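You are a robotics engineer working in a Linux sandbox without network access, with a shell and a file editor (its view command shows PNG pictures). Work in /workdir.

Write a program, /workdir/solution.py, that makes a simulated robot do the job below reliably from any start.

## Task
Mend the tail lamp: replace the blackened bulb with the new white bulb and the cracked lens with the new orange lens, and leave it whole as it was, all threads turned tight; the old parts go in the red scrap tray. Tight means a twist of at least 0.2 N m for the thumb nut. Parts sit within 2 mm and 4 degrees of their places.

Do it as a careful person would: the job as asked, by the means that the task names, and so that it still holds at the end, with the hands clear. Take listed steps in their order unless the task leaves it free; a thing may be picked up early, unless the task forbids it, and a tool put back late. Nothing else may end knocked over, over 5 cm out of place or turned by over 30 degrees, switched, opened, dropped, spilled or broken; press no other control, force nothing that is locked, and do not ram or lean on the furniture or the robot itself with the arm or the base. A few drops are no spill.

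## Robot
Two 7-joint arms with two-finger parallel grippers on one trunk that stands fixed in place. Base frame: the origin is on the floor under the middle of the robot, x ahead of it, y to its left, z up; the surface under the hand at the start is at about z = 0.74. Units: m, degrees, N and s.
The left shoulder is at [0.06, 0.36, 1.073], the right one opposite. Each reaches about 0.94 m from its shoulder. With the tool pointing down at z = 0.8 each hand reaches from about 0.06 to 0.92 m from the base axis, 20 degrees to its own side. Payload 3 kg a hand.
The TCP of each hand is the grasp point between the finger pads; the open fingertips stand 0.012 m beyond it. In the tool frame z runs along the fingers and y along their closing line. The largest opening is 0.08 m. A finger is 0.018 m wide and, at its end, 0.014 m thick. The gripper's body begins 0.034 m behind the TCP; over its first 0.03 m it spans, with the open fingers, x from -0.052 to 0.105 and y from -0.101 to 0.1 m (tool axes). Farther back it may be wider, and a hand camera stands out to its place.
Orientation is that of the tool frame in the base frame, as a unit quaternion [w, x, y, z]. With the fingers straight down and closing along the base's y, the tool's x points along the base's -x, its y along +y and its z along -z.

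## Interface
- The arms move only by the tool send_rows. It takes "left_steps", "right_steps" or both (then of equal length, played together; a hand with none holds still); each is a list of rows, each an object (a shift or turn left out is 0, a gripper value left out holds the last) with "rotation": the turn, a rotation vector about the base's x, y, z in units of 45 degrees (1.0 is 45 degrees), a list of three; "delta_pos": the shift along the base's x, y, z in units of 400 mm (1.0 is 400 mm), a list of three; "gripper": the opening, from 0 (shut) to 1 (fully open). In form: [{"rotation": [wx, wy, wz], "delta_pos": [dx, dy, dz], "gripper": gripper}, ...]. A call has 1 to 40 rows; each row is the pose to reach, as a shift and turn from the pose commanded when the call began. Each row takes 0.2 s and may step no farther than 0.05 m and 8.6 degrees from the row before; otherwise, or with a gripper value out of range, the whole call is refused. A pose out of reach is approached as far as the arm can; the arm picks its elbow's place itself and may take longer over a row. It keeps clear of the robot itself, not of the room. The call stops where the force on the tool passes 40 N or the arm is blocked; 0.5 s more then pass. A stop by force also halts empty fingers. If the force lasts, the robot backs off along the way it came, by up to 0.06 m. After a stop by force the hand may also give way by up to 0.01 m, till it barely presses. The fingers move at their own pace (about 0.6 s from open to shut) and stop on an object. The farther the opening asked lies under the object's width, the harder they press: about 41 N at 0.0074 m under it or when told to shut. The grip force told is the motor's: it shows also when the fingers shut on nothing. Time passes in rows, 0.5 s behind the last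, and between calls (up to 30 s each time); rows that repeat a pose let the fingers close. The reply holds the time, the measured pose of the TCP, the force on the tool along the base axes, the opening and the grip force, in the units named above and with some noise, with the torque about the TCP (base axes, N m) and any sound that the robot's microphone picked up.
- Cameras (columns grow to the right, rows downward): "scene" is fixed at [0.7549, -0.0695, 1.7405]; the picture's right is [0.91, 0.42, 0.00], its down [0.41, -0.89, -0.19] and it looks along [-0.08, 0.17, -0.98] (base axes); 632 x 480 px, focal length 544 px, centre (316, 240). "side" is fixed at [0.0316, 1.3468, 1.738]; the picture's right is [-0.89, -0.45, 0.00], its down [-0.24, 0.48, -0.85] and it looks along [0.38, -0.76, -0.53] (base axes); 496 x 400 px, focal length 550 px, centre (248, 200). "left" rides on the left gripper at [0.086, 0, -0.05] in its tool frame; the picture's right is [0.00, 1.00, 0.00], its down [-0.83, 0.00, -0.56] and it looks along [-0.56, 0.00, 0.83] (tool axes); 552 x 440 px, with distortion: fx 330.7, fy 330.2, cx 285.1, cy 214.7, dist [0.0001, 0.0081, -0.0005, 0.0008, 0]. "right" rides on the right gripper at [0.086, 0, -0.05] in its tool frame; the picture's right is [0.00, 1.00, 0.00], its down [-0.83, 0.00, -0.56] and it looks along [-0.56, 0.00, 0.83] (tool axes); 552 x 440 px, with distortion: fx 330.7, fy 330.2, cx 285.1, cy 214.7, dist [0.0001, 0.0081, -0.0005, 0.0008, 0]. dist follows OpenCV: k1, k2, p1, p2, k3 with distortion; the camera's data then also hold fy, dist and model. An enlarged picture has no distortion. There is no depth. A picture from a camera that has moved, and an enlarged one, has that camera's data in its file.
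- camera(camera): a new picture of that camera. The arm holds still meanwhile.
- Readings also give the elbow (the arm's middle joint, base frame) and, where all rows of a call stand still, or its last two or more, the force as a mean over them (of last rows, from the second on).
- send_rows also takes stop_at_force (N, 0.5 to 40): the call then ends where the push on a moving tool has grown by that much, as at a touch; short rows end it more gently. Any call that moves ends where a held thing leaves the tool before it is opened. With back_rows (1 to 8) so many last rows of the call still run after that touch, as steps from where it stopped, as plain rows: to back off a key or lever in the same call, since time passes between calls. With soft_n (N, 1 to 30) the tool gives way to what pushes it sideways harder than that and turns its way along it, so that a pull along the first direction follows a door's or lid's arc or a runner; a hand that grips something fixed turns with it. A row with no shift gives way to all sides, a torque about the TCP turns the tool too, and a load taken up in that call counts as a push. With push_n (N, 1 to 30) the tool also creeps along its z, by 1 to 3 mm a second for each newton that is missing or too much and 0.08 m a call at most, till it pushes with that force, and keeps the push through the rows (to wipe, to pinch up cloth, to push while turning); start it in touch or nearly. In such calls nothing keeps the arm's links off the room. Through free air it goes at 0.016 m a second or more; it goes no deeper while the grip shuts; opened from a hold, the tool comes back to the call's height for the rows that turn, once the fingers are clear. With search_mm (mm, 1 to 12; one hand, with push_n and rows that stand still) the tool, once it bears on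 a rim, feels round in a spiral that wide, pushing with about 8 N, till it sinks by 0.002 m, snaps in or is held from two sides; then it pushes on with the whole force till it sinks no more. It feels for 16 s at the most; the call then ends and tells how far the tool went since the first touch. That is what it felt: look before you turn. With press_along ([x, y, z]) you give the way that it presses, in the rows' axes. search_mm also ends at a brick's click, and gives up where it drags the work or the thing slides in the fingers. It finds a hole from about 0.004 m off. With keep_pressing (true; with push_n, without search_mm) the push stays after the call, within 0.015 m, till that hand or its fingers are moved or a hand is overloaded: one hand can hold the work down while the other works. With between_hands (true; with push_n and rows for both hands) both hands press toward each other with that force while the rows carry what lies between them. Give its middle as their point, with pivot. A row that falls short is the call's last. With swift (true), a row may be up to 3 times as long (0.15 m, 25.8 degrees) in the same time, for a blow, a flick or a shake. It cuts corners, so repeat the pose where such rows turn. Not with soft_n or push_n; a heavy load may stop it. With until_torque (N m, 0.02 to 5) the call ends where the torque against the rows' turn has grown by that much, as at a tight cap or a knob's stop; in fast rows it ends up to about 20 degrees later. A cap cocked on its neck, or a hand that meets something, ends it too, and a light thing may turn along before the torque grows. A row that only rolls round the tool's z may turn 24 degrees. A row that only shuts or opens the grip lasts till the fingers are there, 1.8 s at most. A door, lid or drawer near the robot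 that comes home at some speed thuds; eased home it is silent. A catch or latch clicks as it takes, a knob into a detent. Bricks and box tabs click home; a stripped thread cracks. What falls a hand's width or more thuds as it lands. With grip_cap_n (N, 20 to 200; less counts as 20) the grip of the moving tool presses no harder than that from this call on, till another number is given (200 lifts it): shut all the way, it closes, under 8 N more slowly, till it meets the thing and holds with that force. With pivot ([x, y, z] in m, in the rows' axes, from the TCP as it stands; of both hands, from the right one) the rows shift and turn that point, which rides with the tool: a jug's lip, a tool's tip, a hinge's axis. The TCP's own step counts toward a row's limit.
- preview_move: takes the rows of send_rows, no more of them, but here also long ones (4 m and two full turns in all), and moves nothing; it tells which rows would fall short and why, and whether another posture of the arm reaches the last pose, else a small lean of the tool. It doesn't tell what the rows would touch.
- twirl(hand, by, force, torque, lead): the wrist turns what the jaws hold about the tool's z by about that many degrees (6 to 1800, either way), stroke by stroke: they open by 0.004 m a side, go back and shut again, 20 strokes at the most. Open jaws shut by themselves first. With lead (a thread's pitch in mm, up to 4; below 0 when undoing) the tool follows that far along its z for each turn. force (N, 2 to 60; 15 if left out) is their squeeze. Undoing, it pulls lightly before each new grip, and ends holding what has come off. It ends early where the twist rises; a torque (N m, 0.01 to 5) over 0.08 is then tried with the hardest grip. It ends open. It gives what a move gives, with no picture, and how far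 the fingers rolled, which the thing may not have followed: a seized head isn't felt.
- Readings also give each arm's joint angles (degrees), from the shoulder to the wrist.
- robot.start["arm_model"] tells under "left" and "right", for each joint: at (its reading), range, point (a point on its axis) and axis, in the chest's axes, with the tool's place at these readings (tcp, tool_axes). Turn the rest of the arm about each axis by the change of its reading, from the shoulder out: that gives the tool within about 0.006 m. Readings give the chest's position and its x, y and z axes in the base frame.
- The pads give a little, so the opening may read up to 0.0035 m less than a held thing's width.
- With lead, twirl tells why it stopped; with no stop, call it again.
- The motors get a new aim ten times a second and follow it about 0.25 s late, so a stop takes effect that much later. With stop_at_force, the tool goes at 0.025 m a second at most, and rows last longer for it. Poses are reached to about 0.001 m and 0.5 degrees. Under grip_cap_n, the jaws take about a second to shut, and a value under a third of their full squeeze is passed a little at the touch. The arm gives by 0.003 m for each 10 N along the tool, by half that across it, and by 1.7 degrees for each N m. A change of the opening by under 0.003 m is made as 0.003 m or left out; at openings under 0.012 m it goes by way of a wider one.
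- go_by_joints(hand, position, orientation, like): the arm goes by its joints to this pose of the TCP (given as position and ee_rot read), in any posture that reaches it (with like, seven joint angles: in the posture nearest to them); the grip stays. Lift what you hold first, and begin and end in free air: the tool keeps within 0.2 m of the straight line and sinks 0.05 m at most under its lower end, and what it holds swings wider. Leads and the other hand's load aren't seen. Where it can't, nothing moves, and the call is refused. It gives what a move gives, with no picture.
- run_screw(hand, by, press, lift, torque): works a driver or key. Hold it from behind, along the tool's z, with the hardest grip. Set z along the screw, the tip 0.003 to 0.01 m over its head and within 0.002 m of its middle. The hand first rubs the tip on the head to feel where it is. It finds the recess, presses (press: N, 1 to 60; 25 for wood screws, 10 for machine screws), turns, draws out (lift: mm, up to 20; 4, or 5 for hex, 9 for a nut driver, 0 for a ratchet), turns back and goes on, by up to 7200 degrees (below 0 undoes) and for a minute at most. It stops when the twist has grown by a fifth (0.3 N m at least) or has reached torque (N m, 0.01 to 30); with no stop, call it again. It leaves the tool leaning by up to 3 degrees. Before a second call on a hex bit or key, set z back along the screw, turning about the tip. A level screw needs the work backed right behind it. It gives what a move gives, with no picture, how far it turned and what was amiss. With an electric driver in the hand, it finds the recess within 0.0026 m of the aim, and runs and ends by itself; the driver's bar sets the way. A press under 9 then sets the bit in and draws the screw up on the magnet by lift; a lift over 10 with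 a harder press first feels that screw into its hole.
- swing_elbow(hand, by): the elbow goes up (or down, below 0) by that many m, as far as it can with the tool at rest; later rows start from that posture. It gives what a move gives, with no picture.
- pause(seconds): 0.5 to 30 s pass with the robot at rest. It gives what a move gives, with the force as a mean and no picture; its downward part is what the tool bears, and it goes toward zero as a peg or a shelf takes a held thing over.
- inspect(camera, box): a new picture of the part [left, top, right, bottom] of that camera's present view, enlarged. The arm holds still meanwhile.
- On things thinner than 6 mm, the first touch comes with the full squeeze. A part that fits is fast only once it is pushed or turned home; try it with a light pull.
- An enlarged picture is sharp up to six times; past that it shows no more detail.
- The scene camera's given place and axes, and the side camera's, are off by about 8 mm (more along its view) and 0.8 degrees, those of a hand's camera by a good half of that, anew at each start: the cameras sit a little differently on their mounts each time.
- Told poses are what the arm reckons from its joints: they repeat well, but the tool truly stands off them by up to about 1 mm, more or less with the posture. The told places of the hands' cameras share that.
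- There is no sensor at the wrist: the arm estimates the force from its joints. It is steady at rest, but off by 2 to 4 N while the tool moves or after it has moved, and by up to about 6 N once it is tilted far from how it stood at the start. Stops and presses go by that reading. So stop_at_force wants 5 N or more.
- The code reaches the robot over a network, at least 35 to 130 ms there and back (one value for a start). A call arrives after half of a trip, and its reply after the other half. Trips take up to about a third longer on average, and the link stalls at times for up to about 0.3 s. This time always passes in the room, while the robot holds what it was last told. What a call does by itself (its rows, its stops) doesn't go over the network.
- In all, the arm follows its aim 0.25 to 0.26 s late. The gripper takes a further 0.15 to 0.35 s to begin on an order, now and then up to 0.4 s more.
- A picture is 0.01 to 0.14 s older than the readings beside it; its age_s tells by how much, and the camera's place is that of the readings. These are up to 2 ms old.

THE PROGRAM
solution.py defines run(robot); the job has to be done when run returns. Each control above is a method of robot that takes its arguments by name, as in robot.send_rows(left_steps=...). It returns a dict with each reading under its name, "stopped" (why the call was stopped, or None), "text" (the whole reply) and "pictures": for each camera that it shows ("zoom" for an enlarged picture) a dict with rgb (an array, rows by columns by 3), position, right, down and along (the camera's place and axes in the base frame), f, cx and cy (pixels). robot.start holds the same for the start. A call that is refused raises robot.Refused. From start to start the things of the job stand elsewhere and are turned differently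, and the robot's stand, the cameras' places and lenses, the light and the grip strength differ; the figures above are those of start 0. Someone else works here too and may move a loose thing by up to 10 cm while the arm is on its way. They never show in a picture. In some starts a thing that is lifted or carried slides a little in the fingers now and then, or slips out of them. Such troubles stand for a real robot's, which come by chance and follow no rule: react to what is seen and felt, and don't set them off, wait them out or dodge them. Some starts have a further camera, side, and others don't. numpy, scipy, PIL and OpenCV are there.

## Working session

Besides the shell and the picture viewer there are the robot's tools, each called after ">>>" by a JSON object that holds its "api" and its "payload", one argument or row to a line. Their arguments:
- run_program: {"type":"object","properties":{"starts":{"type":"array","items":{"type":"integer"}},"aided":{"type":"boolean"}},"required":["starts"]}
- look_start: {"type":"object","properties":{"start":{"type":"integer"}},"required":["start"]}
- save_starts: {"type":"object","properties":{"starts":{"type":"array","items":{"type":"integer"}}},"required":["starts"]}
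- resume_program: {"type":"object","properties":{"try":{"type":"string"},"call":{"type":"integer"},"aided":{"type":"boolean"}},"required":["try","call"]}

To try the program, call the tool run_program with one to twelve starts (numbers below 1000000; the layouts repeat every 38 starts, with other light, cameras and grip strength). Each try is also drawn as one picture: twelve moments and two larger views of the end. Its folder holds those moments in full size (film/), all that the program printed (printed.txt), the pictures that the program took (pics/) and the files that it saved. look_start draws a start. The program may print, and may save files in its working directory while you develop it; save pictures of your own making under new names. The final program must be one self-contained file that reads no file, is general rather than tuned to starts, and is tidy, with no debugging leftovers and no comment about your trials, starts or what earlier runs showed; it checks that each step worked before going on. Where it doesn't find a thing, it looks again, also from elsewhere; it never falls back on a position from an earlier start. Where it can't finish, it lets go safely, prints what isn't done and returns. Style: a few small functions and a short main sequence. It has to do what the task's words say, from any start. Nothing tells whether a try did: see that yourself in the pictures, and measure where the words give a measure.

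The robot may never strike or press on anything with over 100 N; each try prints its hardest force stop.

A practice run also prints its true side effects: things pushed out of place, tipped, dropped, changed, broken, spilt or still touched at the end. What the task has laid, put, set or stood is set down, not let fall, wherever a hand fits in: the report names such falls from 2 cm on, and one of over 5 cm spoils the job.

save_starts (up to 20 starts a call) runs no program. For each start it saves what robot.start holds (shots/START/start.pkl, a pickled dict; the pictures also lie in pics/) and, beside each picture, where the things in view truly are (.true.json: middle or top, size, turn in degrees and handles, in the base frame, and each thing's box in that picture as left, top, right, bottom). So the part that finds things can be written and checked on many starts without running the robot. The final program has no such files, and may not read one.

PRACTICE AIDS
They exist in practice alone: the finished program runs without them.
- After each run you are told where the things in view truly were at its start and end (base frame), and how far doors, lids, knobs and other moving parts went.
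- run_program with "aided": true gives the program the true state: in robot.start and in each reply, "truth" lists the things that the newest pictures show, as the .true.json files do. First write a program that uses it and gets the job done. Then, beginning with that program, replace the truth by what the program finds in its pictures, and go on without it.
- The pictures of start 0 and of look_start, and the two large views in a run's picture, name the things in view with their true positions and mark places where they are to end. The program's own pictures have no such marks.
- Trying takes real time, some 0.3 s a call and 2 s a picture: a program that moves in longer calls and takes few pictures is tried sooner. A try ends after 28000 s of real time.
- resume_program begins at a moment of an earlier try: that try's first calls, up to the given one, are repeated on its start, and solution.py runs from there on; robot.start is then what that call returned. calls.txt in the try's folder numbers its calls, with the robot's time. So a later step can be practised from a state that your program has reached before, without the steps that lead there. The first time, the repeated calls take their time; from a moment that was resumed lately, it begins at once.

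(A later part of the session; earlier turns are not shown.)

```bash
cd /workdir && cat dev/p3.py
```

```text
# ---------------------------------------------------------------- the things

STUD, SOCKET, FINGERTIP = 0.106, -0.062, 0.012
LENSES = (0.0, -SOCKET, SOCKET)
FACE, BEZEL_TOP, LENS_SEAT, LENS_TOP, TRAY_FLOOR = 0.028, 0.038, 0.022, 0.062, 0.004
LAMP_FOOT = frame(0.256, 0.072, 0.0)
LENS_DOME = [(0.0219, 0.024), (0.0206, 0.032), (0.017, 0.037), (0.010, 0.040)]
LENS_SOLIDS = [(lathe([(0.026, 0.0), (0.026, 0.005)]), 0), (lathe([(0.022, 0.005)] + LENS_DOME), 0)]
GLOBE = lathe([(0.0128 * np.cos(a), 0.001 + 0.0128 * np.sin(a)) for a in np.linspace(-1.4, 1.4, 15)])
BULB_SOLIDS = [(np.vstack([GLOBE, ring(0.0075, -0.0125)]), 0),
               (lathe([(0.002, -0.031), (0.0075, -0.029), (0.0075, -0.0125)]), 0)]
NUT_HEAD = lathe([(0.0126, 0.0055), (0.0126, 0.0145), (0.012, 0.0153)])
NUT_SOLIDS = [(NUT_HEAD, 0), (lathe([(0.0067, 0.0), (0.0067, 0.0055)]), 0),
              (ring(0.0123, 0.0151), 1), (ring(0.0028, 0.0151), 2),
              (ring(0.0126, 0.0055)[::-1], 1), (ring(0.0067, 0.0)[::-1], 2), (ring(0.0028, 0.0)[::-1], 3)]


def tipped(points, tilt):
    return turn(0, [0, -tilt, 0]).apply(points)


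def lens_shapes(colour):
    marks = [(colour, disc(0.015, 0.022)), ("cool", ring(0.04, 0.02)), ("table", ring(0.04, 0.008))]
    return [Shape(marks, LENS_SOLIDS)]


def bulb_shapes(colour, sure):
    """Standing, and lying with its base toward its yaw; the origin is the middle of the globe."""
    globe = [(colour, disc(0.009, 0.0)), ("table", ring(0.02, 0.0))]
    base = [("warm", tipped(grid([0.0], [-0.004, 0.0, 0.004], [-0.028, -0.024, -0.02]), 80))]
    lying = [(tipped(points, 80), 0) for points, _ in BULB_SOLIDS]
    return [Shape(globe, BULB_SOLIDS, least=0.3, sure=sure, rest=0.031),
            Shape(globe, lying, base, 360, least=0.25, sure=sure, rest=0.013, tilt=80)]


def nut_shape(tilt):
    """Upright, tipped on its rim, on edge or upside down; the origin lies under the middle of its head."""
    rest = 0.003 * bool(tilt)
    pieces = [tipped(points - 0.0104 * UP, tilt) for points, _ in NUT_SOLIDS]
    lift = -np.vstack(pieces)[:, 2].min() - rest
    solids = [(points + lift * UP, layer) for points, (_, layer) in zip(pieces, NUT_SOLIDS)]
    marks = [("brass", disc(0.006 if tilt == 90 else 0.0095, lift)), ("table", ring(0.021, 0.008))]
    return Shape(marks, solids, period=360 * bool(tilt % 180), least=0.55, rest=rest, tilt=tilt)


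NUTS = [nut_shape(tilt) for tilt in (0, 43, 90, 180)]
BEZEL = Shape([("thing", ring(0.026, 0.01)), ("table", disc(0.012, 0.01))],
              [(slab(0.24, 0.057, 0.012, 0.0102), 0)] + [(ring(0.023, 0.0102, x), 1) for x in LENSES],
              [("thing", grid([-0.114, -0.094, -0.031, 0.031, 0.094, 0.114], [-0.018, 0.018], [0.01])),
               ("table", np.vstack([disc(0.012, 0.01, SOCKET), disc(0.012, 0.01, -SOCKET)]))],
              180, least=0.25, sure=0.75)
FALLEN_BEZEL = Shape([BEZEL.round_marks[0], ("table", ring(0.045, 0.01))], BEZEL.solids,
                     [BEZEL.turning_marks[0], ("table", np.vstack([disc(0.012, 0.01, x) for x in LENSES]))],
                     180, least=0.08)
TRAY = Shape([("red", ring(0.048, 0.015))],
             [(np.vstack([slab(0.16, 0.12, 0.008, 0.03), slab(0.156, 0.116, 0.008, 0.002)]), 0)],
             [("red", frame(0.145, 0.105, 0.026)), ("not red", frame(0.185, 0.145, 0.02))], 180, least=0.3)
LAMP = Shape([("red", disc(0.014, 0.052)), ("not red", ring(0.04, 0.04))], [],
             [("pale", disc(0.014, 0.052, -SOCKET)), ("thing", frame(0.23, 0.05, FACE)),
              ("table", frame(0.3, 0.12, 0.015))], 360, least=0.25)


@dataclass(eq=False)
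class Part:
    """A loose thing: its shapes, how wide and how high it is gripped, its seat in the lamp, and where it is.

    Its place is "lamp" (in its seat), "astray" (loose on the lamp), "table", "tray", "hand" or "lost"."""
    name: str
    shapes: list
    width: float = 0.0
    grip: float = 0.0
    seat: tuple = (0.0, 0.0, 0.0)
    place: str = "table"
    pose: np.ndarray = None
    twin: "Part" = None
    shape: Shape = field(init=False)

    def __post_init__(self):
        self.shape = self.shapes[0]

    @property
    def lying(self):
        return self.shape.tilt > 0

    def outline(self):
        return placed(self.shape.points, self.pose)

    def lose(self, near):
        self.place, self.pose = "lost", pose_at(at(near, TABLE), self.pose[3])


def measure(views, part, near=None, radius=0.13):
    """Looks for the part on the table, and notes its pose if it is there."""
    best, pose, shape = 0.0, None, None
    taken = part.twin.pose if part.twin and part.twin.place == "table" else None
    for candidate in part.shapes:
        rough = find(views, candidate, near, radius, taken=taken)
        if rough is not None:
            fine, matched = best_fit(views, candidate, rough)
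            if matched > max(best + 0.03, candidate.sure):
                best, pose, shape = matched, fine, candidate
    if pose is None:
        return False
    if shape.period == 180 and part.pose is not None and abs(wrap(pose[3] - part.pose[3])) > 90:
        pose[3] -= 180
    part.pose, part.shape, part.place = pose, shape, "table"
    return True


# ---------------------------------------------------------------- moving

class Hand:
    """One arm: its readings, its camera, what it holds, the yaws at which it has just failed, and its moves."""

    def __init__(self, robot, name, readings):
        self.robot, self.name, self.readings = robot, name, readings
        self.side = 1 if name == "left" else -1
        self.shoulder = np.array([0.06, 0.36 * self.side, 1.073])
        self.rest = np.array([0.4, 0.42 * self.side, 1.04])
        self.other, self.gain, self.mount, self.heard, self.missed = None, None, np.zeros(6), "", []
        self.load = self.hang = self.load_turn = self.load_stance = self.load_width = None

    @property
    def pos(self):
        return np.array(self.readings[f"{self.name}_position"])

    @property
    def rot(self):
        return Rotation.from_quat(np.roll(self.readings[f"{self.name}_ee_rot"], -1))

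    @property
    def opening(self):
        return self.readings[f"{self.name}_gripper_width"]

    @property
    def push(self):
        return self.readings[f"{self.name}_force"][2]

    @property
    def askew(self):
        return abs(self.readings[f"{self.name}_joint angles"][2])

    @property
    def stance(self):
        yaw, pitch, _ = (self.rot * attitude(0).inv()).as_euler("ZYX", degrees=True)
        return self.unwound(self.pos, yaw), -pitch

    def bearing(self, points):
        return heading((points[..., :2] - self.shoulder[:2]).T)

    def twist(self, points, yaw):
        """How far this yaw lies from the middle of the wrist's range."""
        return wrap(yaw - self.bearing(points) + 45 * self.side)

    def unwound(self, point, yaw):
        return self.bearing(point) - 45 * self.side + self.twist(point, yaw)

    def along(self, pose):
        """The easier of the two yaws along a long thing."""
        return pose[3] + 180 * (abs(self.twist(pose, pose[3])) > 110)

    def strain(self, points, yaw, lean=0.0):
        """Zero well within the arm's reach and the wrist's turn, one at their ends, and fast growing beyond."""
        along = attitude(yaw, lean).apply(UP)
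        flange = points - 0.207 * along - self.shoulder
        deep = flange @ along
        stretch = np.hypot(deep, np.sqrt((flange ** 2).sum(-1) - deep ** 2) - 0.088)
        return np.maximum(0, np.maximum((stretch - 0.66) / 0.052, (abs(self.twist(points, yaw)) - 125) / 28)) ** 4

    def within_reach(self, point, radius=0.75):
        centre = at(self.shoulder, point[2])
        return centre + (point - centre) * min(1.0, radius / apart(point, centre))

    def load_solids(self, grown=1.12):
        if self.load is None:
            return []
        return [self.load_turn.apply(points) * grown + self.hang for points, _ in self.load.shape.solids]

    def over_spot(self, rot):
        """Where the TCP stands, from the spot on which the load touches down."""
        if self.load is None:
            return np.zeros(3)
        return -at(rot.apply(self.hang), rot.apply(np.vstack([self.hang, *self.load_solids(1.0)]))[:, 2].min())

    def picture(self):
        return self.robot.camera(camera=self.name)["pictures"][self.name]

    def send(self, rows, **options):
        """Plays rows of (shift, turn, opening); a stop that wasn't asked for, or a lost load, is trouble."""
        steps = [{"delta_pos": (np.array(shift) / 0.4).tolist(), "rotation": (np.array(spin) / 45).tolist(),
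                  **({} if opening is None else {"gripper": float(np.clip(opening / 0.08, 0, 1))})}
                 for shift, spin, opening in rows]
        try:
            reply = self.robot.send_rows(**{f"{self.name}_steps": steps}, **options)
        except self.robot.Refused as refusal:
            raise Trouble(f"a move was refused: {refusal}")
        self.readings.update(reply)
        self.heard += str(reply.get("heard") or "")
        if self.load and ("left the tool" in (reply["stopped"] or "") or self.opening < self.load_width - 0.008):
            lost, self.load = self.load, None
            lost.lose(self.pos)
            raise Trouble(f"the {lost.name} slipped out of the fingers")
        if reply["stopped"] and not {"stop_at_force", "until_torque", "push_n"} & set(options):
            raise Trouble(f"the {self.name} hand was stopped: {reply['stopped']}")
        return reply

    def way(self, point, yaw, lean, step):
        return subdivided(np.array([[*self.pos, *self.stance], [*point, self.unwound(point, yaw), lean]]), step)

    def follow(self, way, opening=None, **options):
        """Goes along a way; tells whether it was stopped by a touch."""
        point, rot = self.pos, self.rot
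        for first in range(1, len(way), 22):
            poses = [(row[:3], attitude(*row[3:])) for row in way[first:first + 22]]
            rows = [(p - point, (r * rot.inv()).as_rotvec(degrees=True), opening) for p, r in poses]
            if self.send(rows, **options)["stopped"]:
                return True
            point, rot = poses[-1]
        return False

    def go(self, point, yaw, lean=0.0, step=0.04, **options):
        return self.follow(self.way(point, yaw, lean, step), **options)

    def stands_at(self, point, yaw, lean):
        askance = np.degrees((attitude(yaw, lean) * self.rot.inv()).magnitude())
        return np.linalg.norm(point - self.pos) < 0.006 and askance < 2

    def settle(self, point, yaw, lean=0.0):
        for _ in range(3):
            if np.linalg.norm(point - self.pos) > 0.0004 or abs(wrap(yaw - self.stance[0])) > 0.4:
                self.go(point, yaw, lean)

    def shift(self, by, step=0.03, hold=0, spin=np.zeros(3), **options):
        count = int(max(np.linalg.norm(by) / step, np.linalg.norm(spin) / 6)) + 1
        parts = np.minimum(np.arange(1, count + hold + 1) / count, 1)
        return self.send([(by * part, spin * part, None) for part in parts], **options)

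    def touch_down(self, depth):
        """Goes down slowly till it meets something."""
        self.shift(-depth * UP, 0.002, stop_at_force=5)

    def feel_for(self, level, margin, beyond=0.008):
        """Feels down for a level, anew if it is stopped too high; returns how far over the level it ends."""
        for _ in range(2):
            if self.pos[2] > level + margin:
                self.touch_down(self.pos[2] - level + beyond)
        return self.pos[2] - level

    def wriggle(self, yaw):
        """Bears lightly on what it touches and feels round in circles, to and fro, outward and in again."""
        circles = [0.004 * np.sin(np.pi * k / 88) * unit(45 * abs(k % 16 - 8)) - 0.003 * UP for k in range(89)]
        self.follow(np.array([[*(self.pos + offset), yaw, 0.0] for offset in circles]))

    def press(self, force, step):
        """Bears down step by step till it pushes so much harder, or something snaps; returns the push gained."""
        before = self.push
        for _ in range(14):
            if self.push < before + force and "snap" not in self.heard:
                self.shift(-step * UP, hold=1)
        return self.push - before

    def grip(self, opening, **options):
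        return self.send([(np.zeros(3), np.zeros(3), opening)], **options)

    def clasp(self, name, width, squeeze, spare=0.003):
        self.grip(0.0, grip_cap_n=squeeze)
        if not -0.003 < self.opening - width < spare:
            raise Trouble(f"the fingers didn't close on the {name}")

    def take(self, part, stance, squeeze=28, spare=0.003):
        try:
            self.clasp(part.name, part.width, squeeze, spare)
        except Trouble:
            part.lose(part.pose)
            raise
        self.carry(part, stance, part.width)
        self.hang[1] = 0.0

    def carry(self, part, stance, width):
        self.load, self.load_stance, self.load_width, part.place = part, stance, width, "hand"
        self.hang, self.load_turn = self.rot.inv().apply(part.pose[:3] - self.pos), self.rot.inv() * turn(part.pose[3])

    def lifts_freely(self, *heights):
        """Goes up by stages; tells whether nothing held it back or hung on."""
        level, before = self.pos[2], self.push
        for height in heights:
            self.shift(height * UP, 0.004, hold=2)
            if self.pos[2] < level + 0.003 or self.push < before - 4:
                return False
        return True

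    def check_hold(self, picture):
        """Measures how the load hangs in the fingers; returns how far it is turned from the tool's yaw."""
        part, thought = self.load, pose_at(self.pos + self.rot.apply(self.hang), self.stance[0])
        view, slack = View(self, picture, see_load=True), [0.002, 0.002, 0.004, bool(part.shape.period), 2, 2]
        pose, _, matched = fit([view], part.shape.solids, thought, slack, reaches=(24, 16, 12, 8, 5, 3, 2, 2))
        if matched < part.shape.sure - 0.3:
            raise Trouble(f"the {part.name} isn't held by its middle")
        if matched < 0.45:
            return 0.0
        self.hang = self.rot.inv().apply(placed(-part.shape.rest * UP, pose) + part.shape.rest * UP - self.pos)
        if thought[2] - pose[2] > 0.003 or np.hypot(*pose[4:]) > 4:
            raise Trouble(f"the {part.name} has slid in the fingers")
        return pose[3] - thought[3]

    def let_go(self, by=0.016):
        self.load = None
        self.grip(min(0.08, self.opening + by))

    def back_off(self, by=0.045):
        unroll = (attitude(*self.stance) * self.rot.inv()).as_rotvec(degrees=True)
        self.shift(by * (0.6 * UP - 0.4 * self.rot.apply(UP)), spin=unroll)

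    def retire(self):
        """Goes to its place of rest, and there brings an elbow that has strayed upright again."""
        if apart(self.pos, self.rest) > 0.05:
            homeward = self.pos + 0.06 * (self.rest - self.pos) / apart(self.rest, self.pos)
            self.go(at(homeward, max(self.pos[2], 0.95)), *self.stance)
            self.go(self.rest, 0.0, opening=0.08)
        if self.askew > 15:
            with suppress(self.robot.Refused):
                self.readings.update(self.robot.go_by_joints(hand=self.name, position=self.rest.tolist(),
                                                             orientation=[0, 0, 1, 0], like=[0, -35, 0, 156, 0, 58, 0]))


def hand_points(opening):
    """Points on the fingers, the gripper's body, its camera and the wrist, in the tool frame."""
    across = np.linspace(-0.101, 0.101, 15)
    return np.vstack([grid([-0.009, 0.009], np.outer([1, -1], [opening / 2, opening / 2 + 0.014]).ravel(), [FINGERTIP]),
                      grid([-0.034, -0.017, 0, 0.017, 0.034], across, [-0.034]),
                      grid([-0.052, 0.052], across, [-0.064]),
                      grid([0.068, 0.086, 0.105], [-0.02, 0, 0.02], [-0.034]),
                      ring(0.06, -0.12), ring(0.075, -0.2)])


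# ---------------------------------------------------------------- the table

class Room:
    """Which cells of the table have been seen bare."""
    CELL, CORNER, SIZE = 0.005, np.array([0.15, -0.65]), (210, 300)

    def __init__(self):
        xs, ys = (corner + self.CELL * np.arange(size) for corner, size in zip(self.CORNER, self.SIZE))
        self.cells = grid(xs, ys, [TABLE]).reshape(*self.SIZE, 3)
        self.bare = np.zeros(self.SIZE, bool)

    def index(self, points):
        cells = np.rint((points[..., :2] - self.CORNER) / self.CELL).astype(int)
        return tuple(np.moveaxis(np.clip(cells, 0, np.array(self.SIZE) - 1), -1, 0))

    def note(self, views, afresh=False):
        bare = self.bare & (not afresh)
        for view in views:
            seen = view.colours["table"][view.index(view.pixels(self.cells))]
            bare |= ndimage.binary_closing(ndimage.binary_opening(seen))
        patches, count = ndimage.label(bare)
        if count:
            self.bare = patches == np.bincount(patches[bare]).argmax()

    @property
    def inland(self):
        """How far each cell lies behind the table's near edge."""
        return self.cells[..., 0] - (np.percentile(self.cells[self.bare][:, 0], 1) if self.bare.any() else np.inf)

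    def leaflet(self, known):
        """Heights of the leaflet: a wide covered area behind the table's near edge, which slopes back."""
        covered_area = ~self.bare & ~known & (self.inland > 0.2)
        wide = ndimage.distance_transform_edt(covered_area) * self.CELL > 0.085
        area = covered_area & (ndimage.distance_transform_edt(~wide) * self.CELL < 0.125)
        return np.minimum(2.1 * self.CELL * np.cumsum(area, 0), 0.27) * area

    def under(self, points, margin=0.0):
        """The cells under the convex outline of these points."""
        mask = np.zeros(self.SIZE, np.uint8)
        cv2.fillConvexPoly(mask, cv2.convexHull(np.int32(np.c_[self.index(points)[::-1]])), 1)
        return ndimage.distance_transform_edt(mask == 0) * self.CELL <= margin

    def depths(self, heights, points):
        """How deep each point lies in what stands on the table; below zero over it."""
        return heights[self.index(points)] + TABLE - points[..., 2]

    def overlap(self, heights, points):
        return np.maximum(self.depths(heights, points) - 0.001, 0).sum(-1)
```

```bash
cd /workdir && cat dev/p4.py
```

```text
# ---------------------------------------------------------------- the bench

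SURVEY = {"left": [(0.58, 0.45, -20), (0.68, 0.33, -10), (0.56, 0.12, -22)],
          "right": [(0.62, -0.08, -10), (0.58, -0.35, -20)]}
LOW = 0.045
TIP_FROM = 25.0
# Holds on the bezel, by its sides or by a web between its holes: place along it, angle to it, width, opening.
BEZEL_HOLDS = [*product((0.0, -0.05, 0.05), (0, 180), [0.0565], [0.075]),
               *product((-0.031, 0.031), (-90, 90), [0.016], [0.044])]


def ranked(yaws, lean, costs):
    """Stances with their costs, the first yaw being the best."""
    return {(yaw, lean): costs + 0.01 * rank for rank, yaw in enumerate(yaws)}


class Bench:
    """What is known of the things on the table, and how the hands find, take and lay them."""

    def __init__(self, robot):
        readings = dict(robot.start)
        self.hands = self.left, self.right = Hand(robot, "left", readings), Hand(robot, "right", readings)
        self.left.other, self.right.other = self.right, self.left
        self.room, self.reserved, self.rounds, self.tried = Room(), False, 0, []
        self.lamp = self.lamp_home = self.work_place = None
        self.tray = Part("scrap tray", [TRAY])
        self.nuts = [Part("thumb nut", NUTS, 0.0242, 0.0145, (x, 0, BEZEL_TOP), "lamp") for x in (-STUD, STUD)]
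        self.bezel = Part("bezel", [BEZEL], 0.0565, 0.0138, (0, 0, FACE), "lamp")
        self.old_lens = Part("cracked lens", lens_shapes("tan"), 0.0438, 0.025, (SOCKET, 0, LENS_SEAT), "lamp")
        self.new_lens = Part("new lens", lens_shapes("orange"), 0.0438, 0.025, (SOCKET, 0, LENS_SEAT))
        self.old_bulb = Part("blackened bulb", bulb_shapes("dark", 0.66), 0.024, 0.006, (SOCKET, 0, 0.037), "lamp")
        self.new_bulb = Part("new bulb", bulb_shapes("pale", 0.52), 0.024, 0.006, (SOCKET, 0, 0.037))
        self.parts = [*self.nuts, self.bezel, self.old_lens, self.new_lens, self.old_bulb, self.new_bulb]
        self.old_parts, self.bulbs = (self.old_lens, self.old_bulb), (self.old_bulb, self.new_bulb)
        for one, other in (self.nuts, self.bulbs, (self.old_lens, self.new_lens)):
            one.twin, other.twin = other, one

    def nearer_hand(self, point):
        return self.right if apart(point, self.right.shoulder) < apart(point, self.left.shoulder) + 0.05 else self.left

    def user(self, part):
        return self.nearer_hand(self.tray.pose) if part in self.old_parts else self.left

    def on_lamp(self, x, y=0.0, z=0.0):
        return placed(np.array([x, y, z]), self.lamp)

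    def seat_of(self, part):
        return pose_at(self.on_lamp(*part.seat), self.lamp[3])

    def lamp_solids(self):
        """The lamp as it should look now, its round parts first."""
        closed = self.bezel.place == "lamp"
        dome = [(0.023, BEZEL_TOP) if closed else (0.022, FACE)] + [(r, z + LENS_SEAT) for r, z in LENS_DOME]
        lenses = [0, -SOCKET] + [SOCKET] * ("lamp" in (self.old_lens.place, self.new_lens.place))
        solids = [(lathe(dome, x), 3) for x in lenses]
        for nut in self.nuts:
            stud = lathe([(0.0028, BEZEL_TOP if closed else FACE), (0.0028, 0.052)], nut.seat[0])
            solids.append((NUT_HEAD + nut.seat if nut.place == "lamp" else stud, 3))
        if closed:
            solids.append((BEZEL.solids[0][0] + FACE * UP, 1))
        else:
            solids += [(ring(0.0268, FACE, x), 1) for x in LENSES]
            if len(lenses) == 2 and "lamp" in (self.old_bulb.place, self.new_bulb.place):
                solids.append((GLOBE + self.new_bulb.seat, 3))
        return solids + [(slab(0.248, 0.064, 0.01, FACE), 0)]

    def heights(self, *ignored):
        """The height of everything on the table but the ignored things, grown by a margin."""
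        room = self.room
        things = [(part, part.outline(), part.shape.points[:, 2].max() + part.shape.rest)
                  for part in [self.tray, *self.parts] if part.pose is not None and part.place in ("table", "tray")]
        things += [] if self.lamp is None else [("lamp", placed(LAMP_FOOT, self.lamp), LENS_TOP)]
        known = np.any([room.under(points, 0.012) for _, points, _ in things], 0) if things else np.False_
        heights = np.maximum(LOW * (~room.bare & ~known & (room.inland > 0.005)), room.leaflet(known))
        for thing, points, height in things:
            if thing not in ignored:
                heights[room.under(points)] = max(height, 0.02)
                if thing is self.tray:
                    heights[room.under(placed(frame(0.14, 0.1, 0), thing.pose))] = 0.0
        return ndimage.maximum_filter(heights, 3)

    def relief(self):
        """The heights of the lamp's face, lenses and studs."""
        return np.max([self.room.under(placed(points, self.lamp), 0.008) * points[:, 2].max()
                       for points, _ in self.lamp_solids()], 0)

    # ------------------------------------------------------------ getting about

    def travel(self, hand, point, yaw, lean=0.0, opening=None):
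        """Goes to a pose or just above it, rising only as far as what lies on the way demands."""
        hand.other.retire()
        if hand.askew > 70 and hand.load is None:
            hand.retire()
        points = np.vstack([hand_points(max(hand.opening, opening or 0)), *hand.load_solids(1.0)])
        heights = np.maximum(ndimage.maximum_filter(self.heights(), 5), LOW - 0.008)
        way = hand.way(point, yaw, lean, 0.03)
        lifts = [self.room.depths(heights, attitude(*row[3:]).apply(points) + row[:3]).max() + 0.011 for row in way]
        high = way + np.outer(ndimage.maximum_filter1d(np.maximum(lifts, 0), 3), [0, 0, 1, 0, 0])
        hand.follow(subdivided(np.vstack([way[0], high]), 0.045), opening)

    def cramp(self, hand, tcps, stance, points, heights):
        """How ill a stance suits each of these places: by misses, reach, what it would hit and what is near."""
        body = tcps[:, None] + attitude(*stance).apply(points)
        misses = sum(abs(wrap(stance[0] - yaw)) < 25 for yaw in hand.missed)
        return (0.3 * (misses + hand.strain(tcps, *stance)) + 20 * self.room.overlap(heights, body)
                + 0.15 * np.tanh(4 * self.room.overlap(ndimage.maximum_filter(heights, 9), body)))

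    def plan(self, hand, spots, stances, opening, heights):
        """Of these spots and stances, with their costs, the pair that is in reach and leaves the hand most room."""
        points = np.vstack([hand_points(opening), *(solid[::3] for solid in hand.load_solids(1.0))])
        choices = [(spots + hand.over_spot(attitude(*stance)), stance, cost) for stance, cost in stances.items()]
        totals = np.array([cost + self.cramp(hand, tcps, stance, points, heights) for tcps, stance, cost in choices])
        if not (totals < 4).any():
            raise Trouble(f"the {hand.name} hand finds no room or doesn't reach")
        choice, spot = np.unravel_index(totals.argmin(), totals.shape)
        return choices[choice][0][spot], *choices[choice][1]

    # ------------------------------------------------------------ looking

    def look(self, hand):
        view = View(hand, hand.picture())
        self.room.note([view])
        return view

    def look_round(self):
        """Pictures of the whole table, each time from other places."""
        views, aside = [], 0.05 * bool(self.rounds) * unit(137 * self.rounds)
        self.rounds += 1
        for hand in self.hands:
            for x, y, lean in SURVEY[hand.name]:
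                self.travel(hand, aside + [x, y, 1.12], 0.0, lean, 0.08)
                views.append(self.look(hand))
        return views

    def look_down(self, hand, point, yaw, height=0.92):
        self.travel(hand, hand.within_reach(at(point[:3] - 0.055 * unit(yaw), height)), yaw, opening=0.08)
        return self.look(hand)

    def find_lamp(self, views, near=None):
        """Takes the lamp's pose from the picture that it matches best."""
        roughs = [(view, find([view], LAMP, near, 0.16)) for view in views]
        fits = [fit([view], self.lamp_solids(), rough, [0.008, 0.008, 0, 4, 0, 0])
                for view, rough in roughs if rough is not None]
        pose, _, matched = max(fits, key=lambda result: result[2], default=(None, None, 0.0))
        if matched < 0.42:
            raise Trouble("the lamp isn't to be seen")
        self.lamp = pose

    def track(self, view):
        """Refines the lamp's pose; tells whether it was where it had been."""
        pose, _, matched = fit([view], self.lamp_solids(), self.lamp, [0.003, 0.003, 0, 1.5, 0, 0])
        found = matched > (0.45 if in_place(pose, self.lamp, 0.0015, 0.7) else 0.55)
        if found:
            self.lamp = pose
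        return found

    def see_lamp(self, hand):
        for wide in (False, True, True):
            view = self.look_down(hand, self.lamp, hand.along(self.lamp))
            if self.track(view):
                return view
            try:
                self.find_lamp(*((self.look_round(), None) if wide else ([view], self.lamp)))
            except Trouble:
                continue
        raise Trouble("the lamp doesn't look as it should")

    def calibrate(self, hand, others):
        """Finds how the hand's camera truly sits, from four sides of the lamp."""
        point = hand.within_reach(at(self.lamp, 0.92), 0.74)
        point[0] = min(point[0], 0.74)
        views = []
        for angle in (80, 0, -82, -164):
            self.travel(hand, point, hand.bearing(point) + angle * hand.side, opening=0.08)
            views.append(View(hand, hand.picture()))
        sightings = [pose for view in views if (pose := find([view], LAMP, self.lamp, 0.04)) is not None]
        pose = pose_at(np.mean(sightings or [self.lamp], 0), self.lamp[3])
        solids, mount_slack = self.lamp_solids(), [0.004] * 3 + [0.5] * 3
        pose, hand.mount, _ = fit(views, solids[:5], pose, [0.008, 0.008, 0, 3, 0, 0], mount_slack,
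                                  (24, 20, 16, 12, 8, 5, 3))
        pose, hand.mount, matched = fit(views + [view for view in others if view.hand is hand], solids, pose,
                                        [0.005, 0.005, 0, 3, 0, 0], mount_slack)
        if matched < 0.65:
            hand.mount = np.zeros(6)
            raise Trouble(f"the {hand.name} camera's pictures don't agree")
        self.lamp = pose
        return views

    def look_near(self, hand, part):
        """Looks for a part round the place where it was last; returns the picture that shows it, or None."""
        for angle in (0, -80 * hand.side):
            view = self.look_down(hand, part.pose, hand.bearing(part.pose) + angle, 0.95)
            if measure([view], part, part.pose, 0.02) or measure([view], part, part.pose, 0.2):
                return view
        return None

    def locate(self, hand, part):
        """Finds a part on the table: near its last place, or else from all over and then from close by."""
        if part.pose is not None and (view := self.look_near(hand, part)):
            return view
        before = part.place, part.pose, part.shape
        for far_view in self.look_round():
            if measure([far_view], part) and (view := self.look_near(self.nearer_hand(part.pose), part)):
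                return view
        part.place, part.pose, part.shape = before
        raise Trouble(f"the {part.name} isn't to be seen")

    def in_tray(self, part):
        """Looks into the tray for a part, and notes where it lies there."""
        view, (colour, marks) = self.locate(self.nearer_hand(self.tray.pose), self.tray), part.shape.round_marks[0]
        inside = grid(0.003 * np.arange(-22, 23), 0.003 * np.arange(-15, 16), [TRAY_FLOOR + min(part.shape.rest, 0.02)])
        spots = placed(inside, self.tray.pose)
        shares = share([view], colour, spots[:, None] + marks)
        if shares.max() > 0.38:
            part.place, part.pose = "tray", pose_at(spots[shares > 0.9 * shares.max()].mean(0))
        return shares.max() > 0.38

    def search_lamp(self, part):
        """Looks from two sides for a part that has fallen on the lamp; returns the best match and its pose."""
        hand, shape, lowest = self.left, part.shapes[0], self.seat_of(part)[2]
        views = [self.look_down(hand, part.pose, hand.along(self.lamp) + angle, 0.9) for angle in (-50, 50)]
        (colour, marks), steps = shape.round_marks[0], 0.008 * np.arange(-4, 5)
        spots, best = at(part.pose, lowest) + grid(steps, steps, [0.0, 0.01, 0.02]), (0.0, None)
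        slack = [0.004, 0.004, 0.004, 2 * bool(shape.period), 3, 3]
        for spot in spots[share(views, colour, spots[:, None] + marks) > 0.4]:
            pose, _, matched = fit(views, shape.solids, pose_at(spot, self.lamp[3]), slack)
            score = matched * share(views, colour, placed(marks, pose)) * (pose[2] > lowest - 0.005)
            if score > best[0]:
                best = score, np.r_[at(pose, max(pose[2], lowest)), pose[3:]]
        if best[0] and part in self.bulbs:
            colour, marks = part.shapes[1].turning_marks[0]
            best[1][3] = max(self.lamp[3] + np.arange(0, 360, 10),
                             key=lambda yaw: share(views, colour, placed(marks, pose_at(best[1], yaw))))
        return best

    def search_askew(self, part):
        """Looks from two sides for the bezel, however it lies; returns the best match and its pose."""
        hand, slack, best = self.left, [0.01, 0.01, 0.01, 6, 8, 8], (0.0, None)
        views = [self.look_down(hand, part.pose, hand.along(self.lamp) + angle, 0.97) for angle in (-50, 50)]
        for view, height in product(views, (0.005, 0.025)):
            rough = find([view], FALLEN_BEZEL, part.pose, 0.12, TABLE + height)
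            for x in LENSES if rough is not None else ():
                pose = pose_at(placed([x, 0, 0], rough), part.pose[3] + wrap(2 * (rough[3] - part.pose[3])) / 2)
                for seen in ([view], views, views) if best[0] < 0.9 else ():
                    pose, _, matched = fit(seen, BEZEL.solids, pose, slack, reaches=(24, 16, 12, 8, 5, 3, 2, 2))
                    best = (matched, pose) if matched > best[0] and seen is views else best
        return best

    def observe(self, hand, part):
        """A close look at a part; tells whether it lies where it was thought to."""
        if part.place == "astray":
            return True
        view, before, shape = self.look(hand), part.pose, part.shape
        if part.place == "lamp":
            if not self.track(view):
                self.see_lamp(hand)
            part.pose = self.seat_of(part)
        elif not (measure([view], part, before, 0.015) or measure([view], part, before)):
            self.locate(hand, part)
            return False
        return part.shape is shape and in_place(part.pose, before, 0.006, 12 if shape.period else 360)

    # ------------------------------------------------------------ taking and laying

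    def grips(self, hand, part):
        """The stances in which a part may be gripped, with their costs; what has tipped over isn't gripped askew."""
        outward, directed = hand.bearing(part.pose) + 180, part.shape.period
        if part.place in ("lamp", "astray"):
            widest = 0 if part.place == "lamp" else 30 if part in self.bulbs else 90
            angles = range(-widest, widest + 1, 15)
            return {(hand.along(part.pose) + angle, 0.0): 0.001 * abs(angle) for angle in angles}
        if part is self.bezel:
            as_before = part.pose[3] + hand.along(self.lamp) - self.lamp[3]
            return {(as_before, 0.0): 0.0, (as_before + 180, 0.0): 0.6}
        ahead = part.pose[3] if directed else hand.along(self.lamp)
        stances = {(ahead + angle, TIP_FROM): -0.4 for angle in range(0, 1 if directed else 360, 30) if part.lying}
        for angle in range(-180, 180, 10):
            askew, aside = abs(wrap(2 * angle)) / 2, wrap(ahead + angle - outward) * hand.side
            unsafe = 30 < askew < 80 if part in self.bulbs else askew > 15
            cost = 0.002 * askew + 2 * unsafe if directed else 0.0006 * abs(angle)
            for lean in (0, 15, 26, 36, 45, 54) if -25 < aside < 65 else (0,):
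                stances[ahead + angle, -lean] = cost + 0.1 * (lean > 0) + 0.004 * lean
        return stances

    def reach_for(self, hand, part, stances=None, above=0.0):
        """Brings the open fingers round a part, following it if it has been moved; returns the stance."""
        if part.place == "lamp":
            part.pose = self.seat_of(part)
        opening = min(0.078, part.width + 0.018)
        for close_look in (True, True, True, False):
            heights = self.heights(part, "lamp" if part.place in ("lamp", "astray") else None)
            if part.place == "astray":
                heights = np.maximum(heights, self.relief())
            spots, choices = part.pose[None, :3] + (part.grip + above) * UP, stances or self.grips(hand, part)
            point, yaw, lean = self.plan(hand, spots, choices, opening, heights)
            if part.lying and part in self.bulbs and abs(np.sin(np.radians(yaw - part.pose[3]))) > 0.6:
                opening = 0.075
                point, yaw, lean = self.plan(hand, spots, choices, opening, heights)
            self.travel(hand, point + 0.05 * UP, yaw, lean * (lean != TIP_FROM), opening)
            turned = yaw - part.pose[3]
            if (not close_look or self.observe(hand, part)) and apart(hand.pos, point) < 0.01:
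                point = part.pose[:3] + (part.grip + above) * UP
                yaw = part.pose[3] + turned if part.shape.period else yaw
                self.lower(hand, point, yaw, lean, part.name)
                return yaw, lean
        raise Trouble(f"the hand doesn't get over the {part.name}")

    @staticmethod
    def lower(hand, point, yaw, lean, name):
        hand.missed.append(yaw)
        hand.settle(at(point, hand.pos[2]), yaw, lean)
        if hand.go(point + 0.002 * UP, yaw, lean, step=0.01, stop_at_force=8):
            raise Trouble(f"the hand met something on its way to the {name}")
        if np.linalg.norm(hand.pos - point) > 0.006:
            raise Trouble(f"the hand doesn't reach the {name}")
        hand.go(point, yaw, lean)
        hand.missed.clear()

    def pick(self, hand, part):
        stance, place = self.reach_for(hand, part), part.place
        hand.take(part, stance, 200 if part is self.bezel else 28, 0.022 if part in self.bulbs else 0.003)
        start = hand.pos
        if place != "table" and (hand.shift(0.02 * UP, 0.004, stop_at_force=12)["stopped"] or hand.push < -8.5):
            hand.shift(start - hand.pos, 0.004)
            hand.load, part.place = None, place
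            raise Trouble(f"the {part.name} doesn't come off")
        hand.shift(0.025 * UP)

    def set_down(self, hand, spots, stances, heights):
        part = hand.load
        point, yaw, lean = self.plan(hand, spots, stances, min(0.08, hand.opening + 0.016), heights)
        self.travel(hand, point + 0.02 * UP, yaw, lean)
        touched = hand.go(point + 0.008 * UP, yaw, lean, step=0.01, stop_at_force=6)
        if not touched and not hand.stands_at(point + 0.008 * UP, yaw, lean):
            hand.missed.append(yaw)
            raise Trouble(f"the hand doesn't reach the place for the {part.name}")
        if hand.feel_for(point[2], 0.004, 0.012) > 0.014:
            self.room.bare &= ~self.room.under(point[None], 0.04)
            raise Trouble(f"something is in the way of the {part.name}")
        part.pose = pose_at(at(hand.pos + hand.rot.apply(hand.hang), spots[0, 2] + part.shape.rest),
                            part.pose[3] + yaw - hand.load_stance[0])
        part.place = "table"
        hand.missed.clear()
        hand.let_go()
        hand.back_off()

    def park(self, hand):
        """Lays the load on a free spot near by; what has tipped over is stood up, or else laid so that it can be."""
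        part, (held_yaw, lean) = hand.load, hand.load_stance
        heights = np.maximum(self.heights(), LOW * self.reserved)
        spots, costs = self.free_spots(hand, heights, part.lying or part is self.new_bulb)
        if self.user(part) is not hand:
            costs += 3 * np.maximum(apart(spots.T, hand.other.shoulder) - 0.64, 0)
        yaws = (held_yaw if lean else hand.along(self.lamp)) + np.array([0, 25, -25, 50, -50, 80])
        stances, tipping = ranked(yaws, lean, costs), part.lying and lean == TIP_FROM
        if tipping:
            stances = {(yaw, TIP_FROM - min(part.shape.tilt, 80)):
                       costs + 0.0004 * abs(yaw) + 0.015 * np.maximum(abs(hand.twist(spots, yaw)) - 105, 0)
                       for yaw in hand.side * np.arange(-15, -200, -30)}
        elif part.lying:
            stances = {(held_yaw + angle, lean): costs + 0.0006 * abs(angle) + self.cramp(
                hand, spots + 0.015 * UP, (part.pose[3] + angle, TIP_FROM), hand_points(0.06), heights)
                for angle in range(-180, 180, 30)}
        elif part is self.bezel:
            heights = np.maximum(heights, 0.02 * (self.room.inland < 0.01))
            if hand.load_width < part.width:
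                stances = {(yaw + 90, 0.0): costs + self.cramp(hand, spots + part.grip * UP, (yaw, 0.0),
                                                               hand_points(0.075), heights) for yaw in yaws}
        self.set_down(hand, spots, stances, heights)
        if tipping:
            part.shape, part.pose[2] = part.shapes[0], TABLE + part.shapes[0].rest

    def free_spots(self, hand, heights, rolls):
        """Bare spots in easy reach, and their costs; what may roll wants more room round it and to the table's edge."""
        room = self.room
        reach = np.linalg.norm((room.cells - hand.shoulder)[..., :2], axis=2)
        costs = (0.5 * np.linalg.norm((room.cells - hand.pos)[..., :2], axis=2) + np.maximum(reach - 0.64, 0)
                 + 3 * np.maximum(0.11 * rolls - room.CELL * ndimage.distance_transform_edt(heights == 0), 0)
                 + 4 * np.maximum(0.08 + 0.05 * rolls - room.inland, 0))
        inside = (ndimage.minimum_filter(room.bare, 11) & (reach > 0.36) & (reach < 0.73))[::3, ::3]
        return room.cells[::3, ::3][inside], costs[::3, ::3][inside]

    def hand_over(self, part):
        """What lies too far off for the hand that needs it is laid nearer by the other hand."""
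        hand = self.user(part)
        if part.place == "table" and apart(part.pose, hand.shoulder) > max(0.72, apart(part.pose, hand.other.shoulder)):
            self.pick(hand.other, part)
            self.park(hand.other)

    def fetch(self, part):
        """Takes a part upright in the left hand; what lies far off or tipped over is first set down well."""
        self.hand_over(part)
        for _ in range(5):
            try:
                self.pick(self.left, part)
            except Trouble:
                if part is self.bezel and part.place == "table":
                    part.lose(part.pose)
                raise
            if not part.lying and self.left.load_stance[1] == 0:
                return
            self.park(self.left)
        raise Trouble(f"the {part.name} can't be taken upright")

    def offer(self, part, entry):
        """Lowers a part toward its seat till it touches; returns where the TCP stands once it is seated."""
        hand = self.left
        self.see_lamp(hand)
        self.fetch(part)
        yaw = hand.along(self.lamp)
        aside = 0.08 * (part is self.bezel) * unit(yaw - 90)
        self.travel(hand, self.on_lamp(*part.seat) + aside - attitude(yaw).apply(hand.hang) + 0.03 * UP, yaw)
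        picture, lamp = hand.picture(), self.lamp
        skew = hand.check_hold(picture)
        if not self.track(View(hand, picture)):
            raise Trouble("the lamp has been moved")
        if aside.any() and in_place(self.lamp, lamp, 0.004, 2):
            self.lamp = lamp
        yaw = hand.along(self.lamp) - skew
        point = self.on_lamp(*part.seat) - attitude(yaw).apply(hand.hang)
        self.travel(hand, point + 0.03 * UP, yaw)
        hand.settle(at(point, hand.pos[2]), yaw)
        if not hand.go(point + (entry + 0.005) * UP, yaw, step=0.01, stop_at_force=6):
            hand.settle(point + (entry + 0.005) * UP, yaw)
            hand.touch_down(entry + 0.009)
        return point

    def feel_in(self, part, entry):
        """Offers a round part, and feels for its way in if it bears on a rim; returns how far over its seat it is."""
        hand, point = self.left, self.offer(part, entry)
        if hand.pos[2] - point[2] > entry - 0.0035:
            hand.send([(np.zeros(3), np.zeros(3), None)] * 3, push_n=8, search_mm=4)
        return hand.pos[2] - point[2]

    def release(self, part):
        part.place, part.shape = "lamp", part.shapes[0]
        self.left.let_go()
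        self.left.back_off()

    def feel_seated(self, part):
        """Touches the top of a part in the lamp, to be sure that it is there and all the way down."""
        hand, seat = self.left, self.seat_of(part)
        top = at(seat, placed(part.shape.points, seat)[:, 2].max() + FINGERTIP)
        hand.grip(0.0, grip_cap_n=20)
        hand.settle(at(top, hand.pos[2]), hand.along(self.lamp))
        hand.go(top + 0.016 * UP, hand.along(self.lamp))
        over = hand.feel_for(top[2], 0.0022)
        hand.shift(0.03 * UP)
        if over < -0.005:
            part.lose(seat)
        if not -0.005 < over < 0.0022:
            raise Trouble(f"the {part.name} doesn't sit in its place")

    def free_hands(self):
        """A load is laid down, anything else is let go."""
        for hand in reversed(self.hands):
            if hand.load is None:
                hand.let_go()
            if hand.pos[2] < 0.87:
                hand.back_off()
        for hand in self.hands:
            if hand.load:
                self.park(hand)

    def best_hold(self, hand, part):
        """The hold on the fallen bezel that leaves the hand most room and has been tried least."""
        heights, costs = np.maximum(self.heights(part, "lamp"), self.relief()), {}
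        for hold in BEZEL_HOLDS:
            x, angle, _, opening = hold
            upright, tcps = attitude(part.pose[3] + angle), placed([[x, 0, part.grip]], part.pose)
            points = (upright.inv() * turn(0, [*part.pose[4:], 0]) * upright).apply(hand_points(opening))
            costs[hold] = abs(x) + self.cramp(hand, tcps, (part.pose[3] + angle, 0.0), points, heights)[0]
        self.tried.append(min(costs, key=lambda hold: np.tanh(costs[hold]) + 0.7 * self.tried.count(hold)))
        return self.tried[-1]

    def pick_askew(self, hand, part):
        """Takes the fallen bezel as it lies, and turns it level as it rises."""
        (x, angle, width, opening), tilt = self.best_hold(hand, part), np.r_[part.pose[4:], 0]
        point, yaw = placed([x, 0, part.grip], part.pose), part.pose[3] + angle
        over = placed([x, 0, part.grip + 0.05], part.pose)
        self.travel(hand, over, yaw, opening=opening)
        hand.settle(over, yaw)
        hand.shift(over - hand.pos, spin=tilt)
        if hand.shift(point - hand.pos, 0.01, stop_at_force=8)["stopped"] and hand.pos[2] > point[2] + 0.003:
            raise Trouble(f"the hand met something on its way to the {part.name}")
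        hand.clasp(part.name, width, 200)
        for rise, spin in ((part.outline()[:, 2].max() - point[2] + 0.01, -tilt), (0.025, np.zeros(3))):
            if hand.shift(rise * UP, 0.003, spin=spin, stop_at_force=12)["stopped"]:
                raise Trouble(f"the {part.name} doesn't come off")
        part.pose = pose_at(hand.pos - turn(part.pose[3]).apply([x, 0, part.grip]), part.pose[3])
        hand.carry(part, (yaw, 0.0), width)
        self.tried.clear()

    def retrieve(self, part):
        """Looks for a fallen part on the lamp, in the tray and on the table; what lies badly is laid well."""
        part.lose(part.pose)
        sure = 0.62 if part is self.bezel else 0.45
        score, pose = self.search_lamp(part) if apart(part.pose, self.lamp) < 0.16 else (0.0, None)
        if score < sure and part is self.bezel:
            score, pose = max((score, pose), self.search_askew(part), key=lambda result: result[0])
        if score < sure:
            if part in self.old_parts and apart(part.pose, self.tray.pose) < 0.15 and self.in_tray(part):
                return
            with suppress(Trouble):
                self.locate(self.nearer_hand(part.pose), part)
                return
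        if score < 0.36:
            raise Trouble(f"the {part.name} has fallen and isn't to be seen")
        part.place, part.pose, part.shape = "astray", pose, part.shapes[0]
        on_its_stud = part in self.nuts and apart(pose, self.seat_of(part)) < 0.005
        if not on_its_stud and part not in self.old_parts:
            (self.pick_askew if part is self.bezel else self.pick)(self.left, part)
            self.park(self.left)

    def recover(self):
        self.free_hands()
        for part in self.parts:
            if part.place in ("lost", "astray"):
                self.retrieve(part)
```

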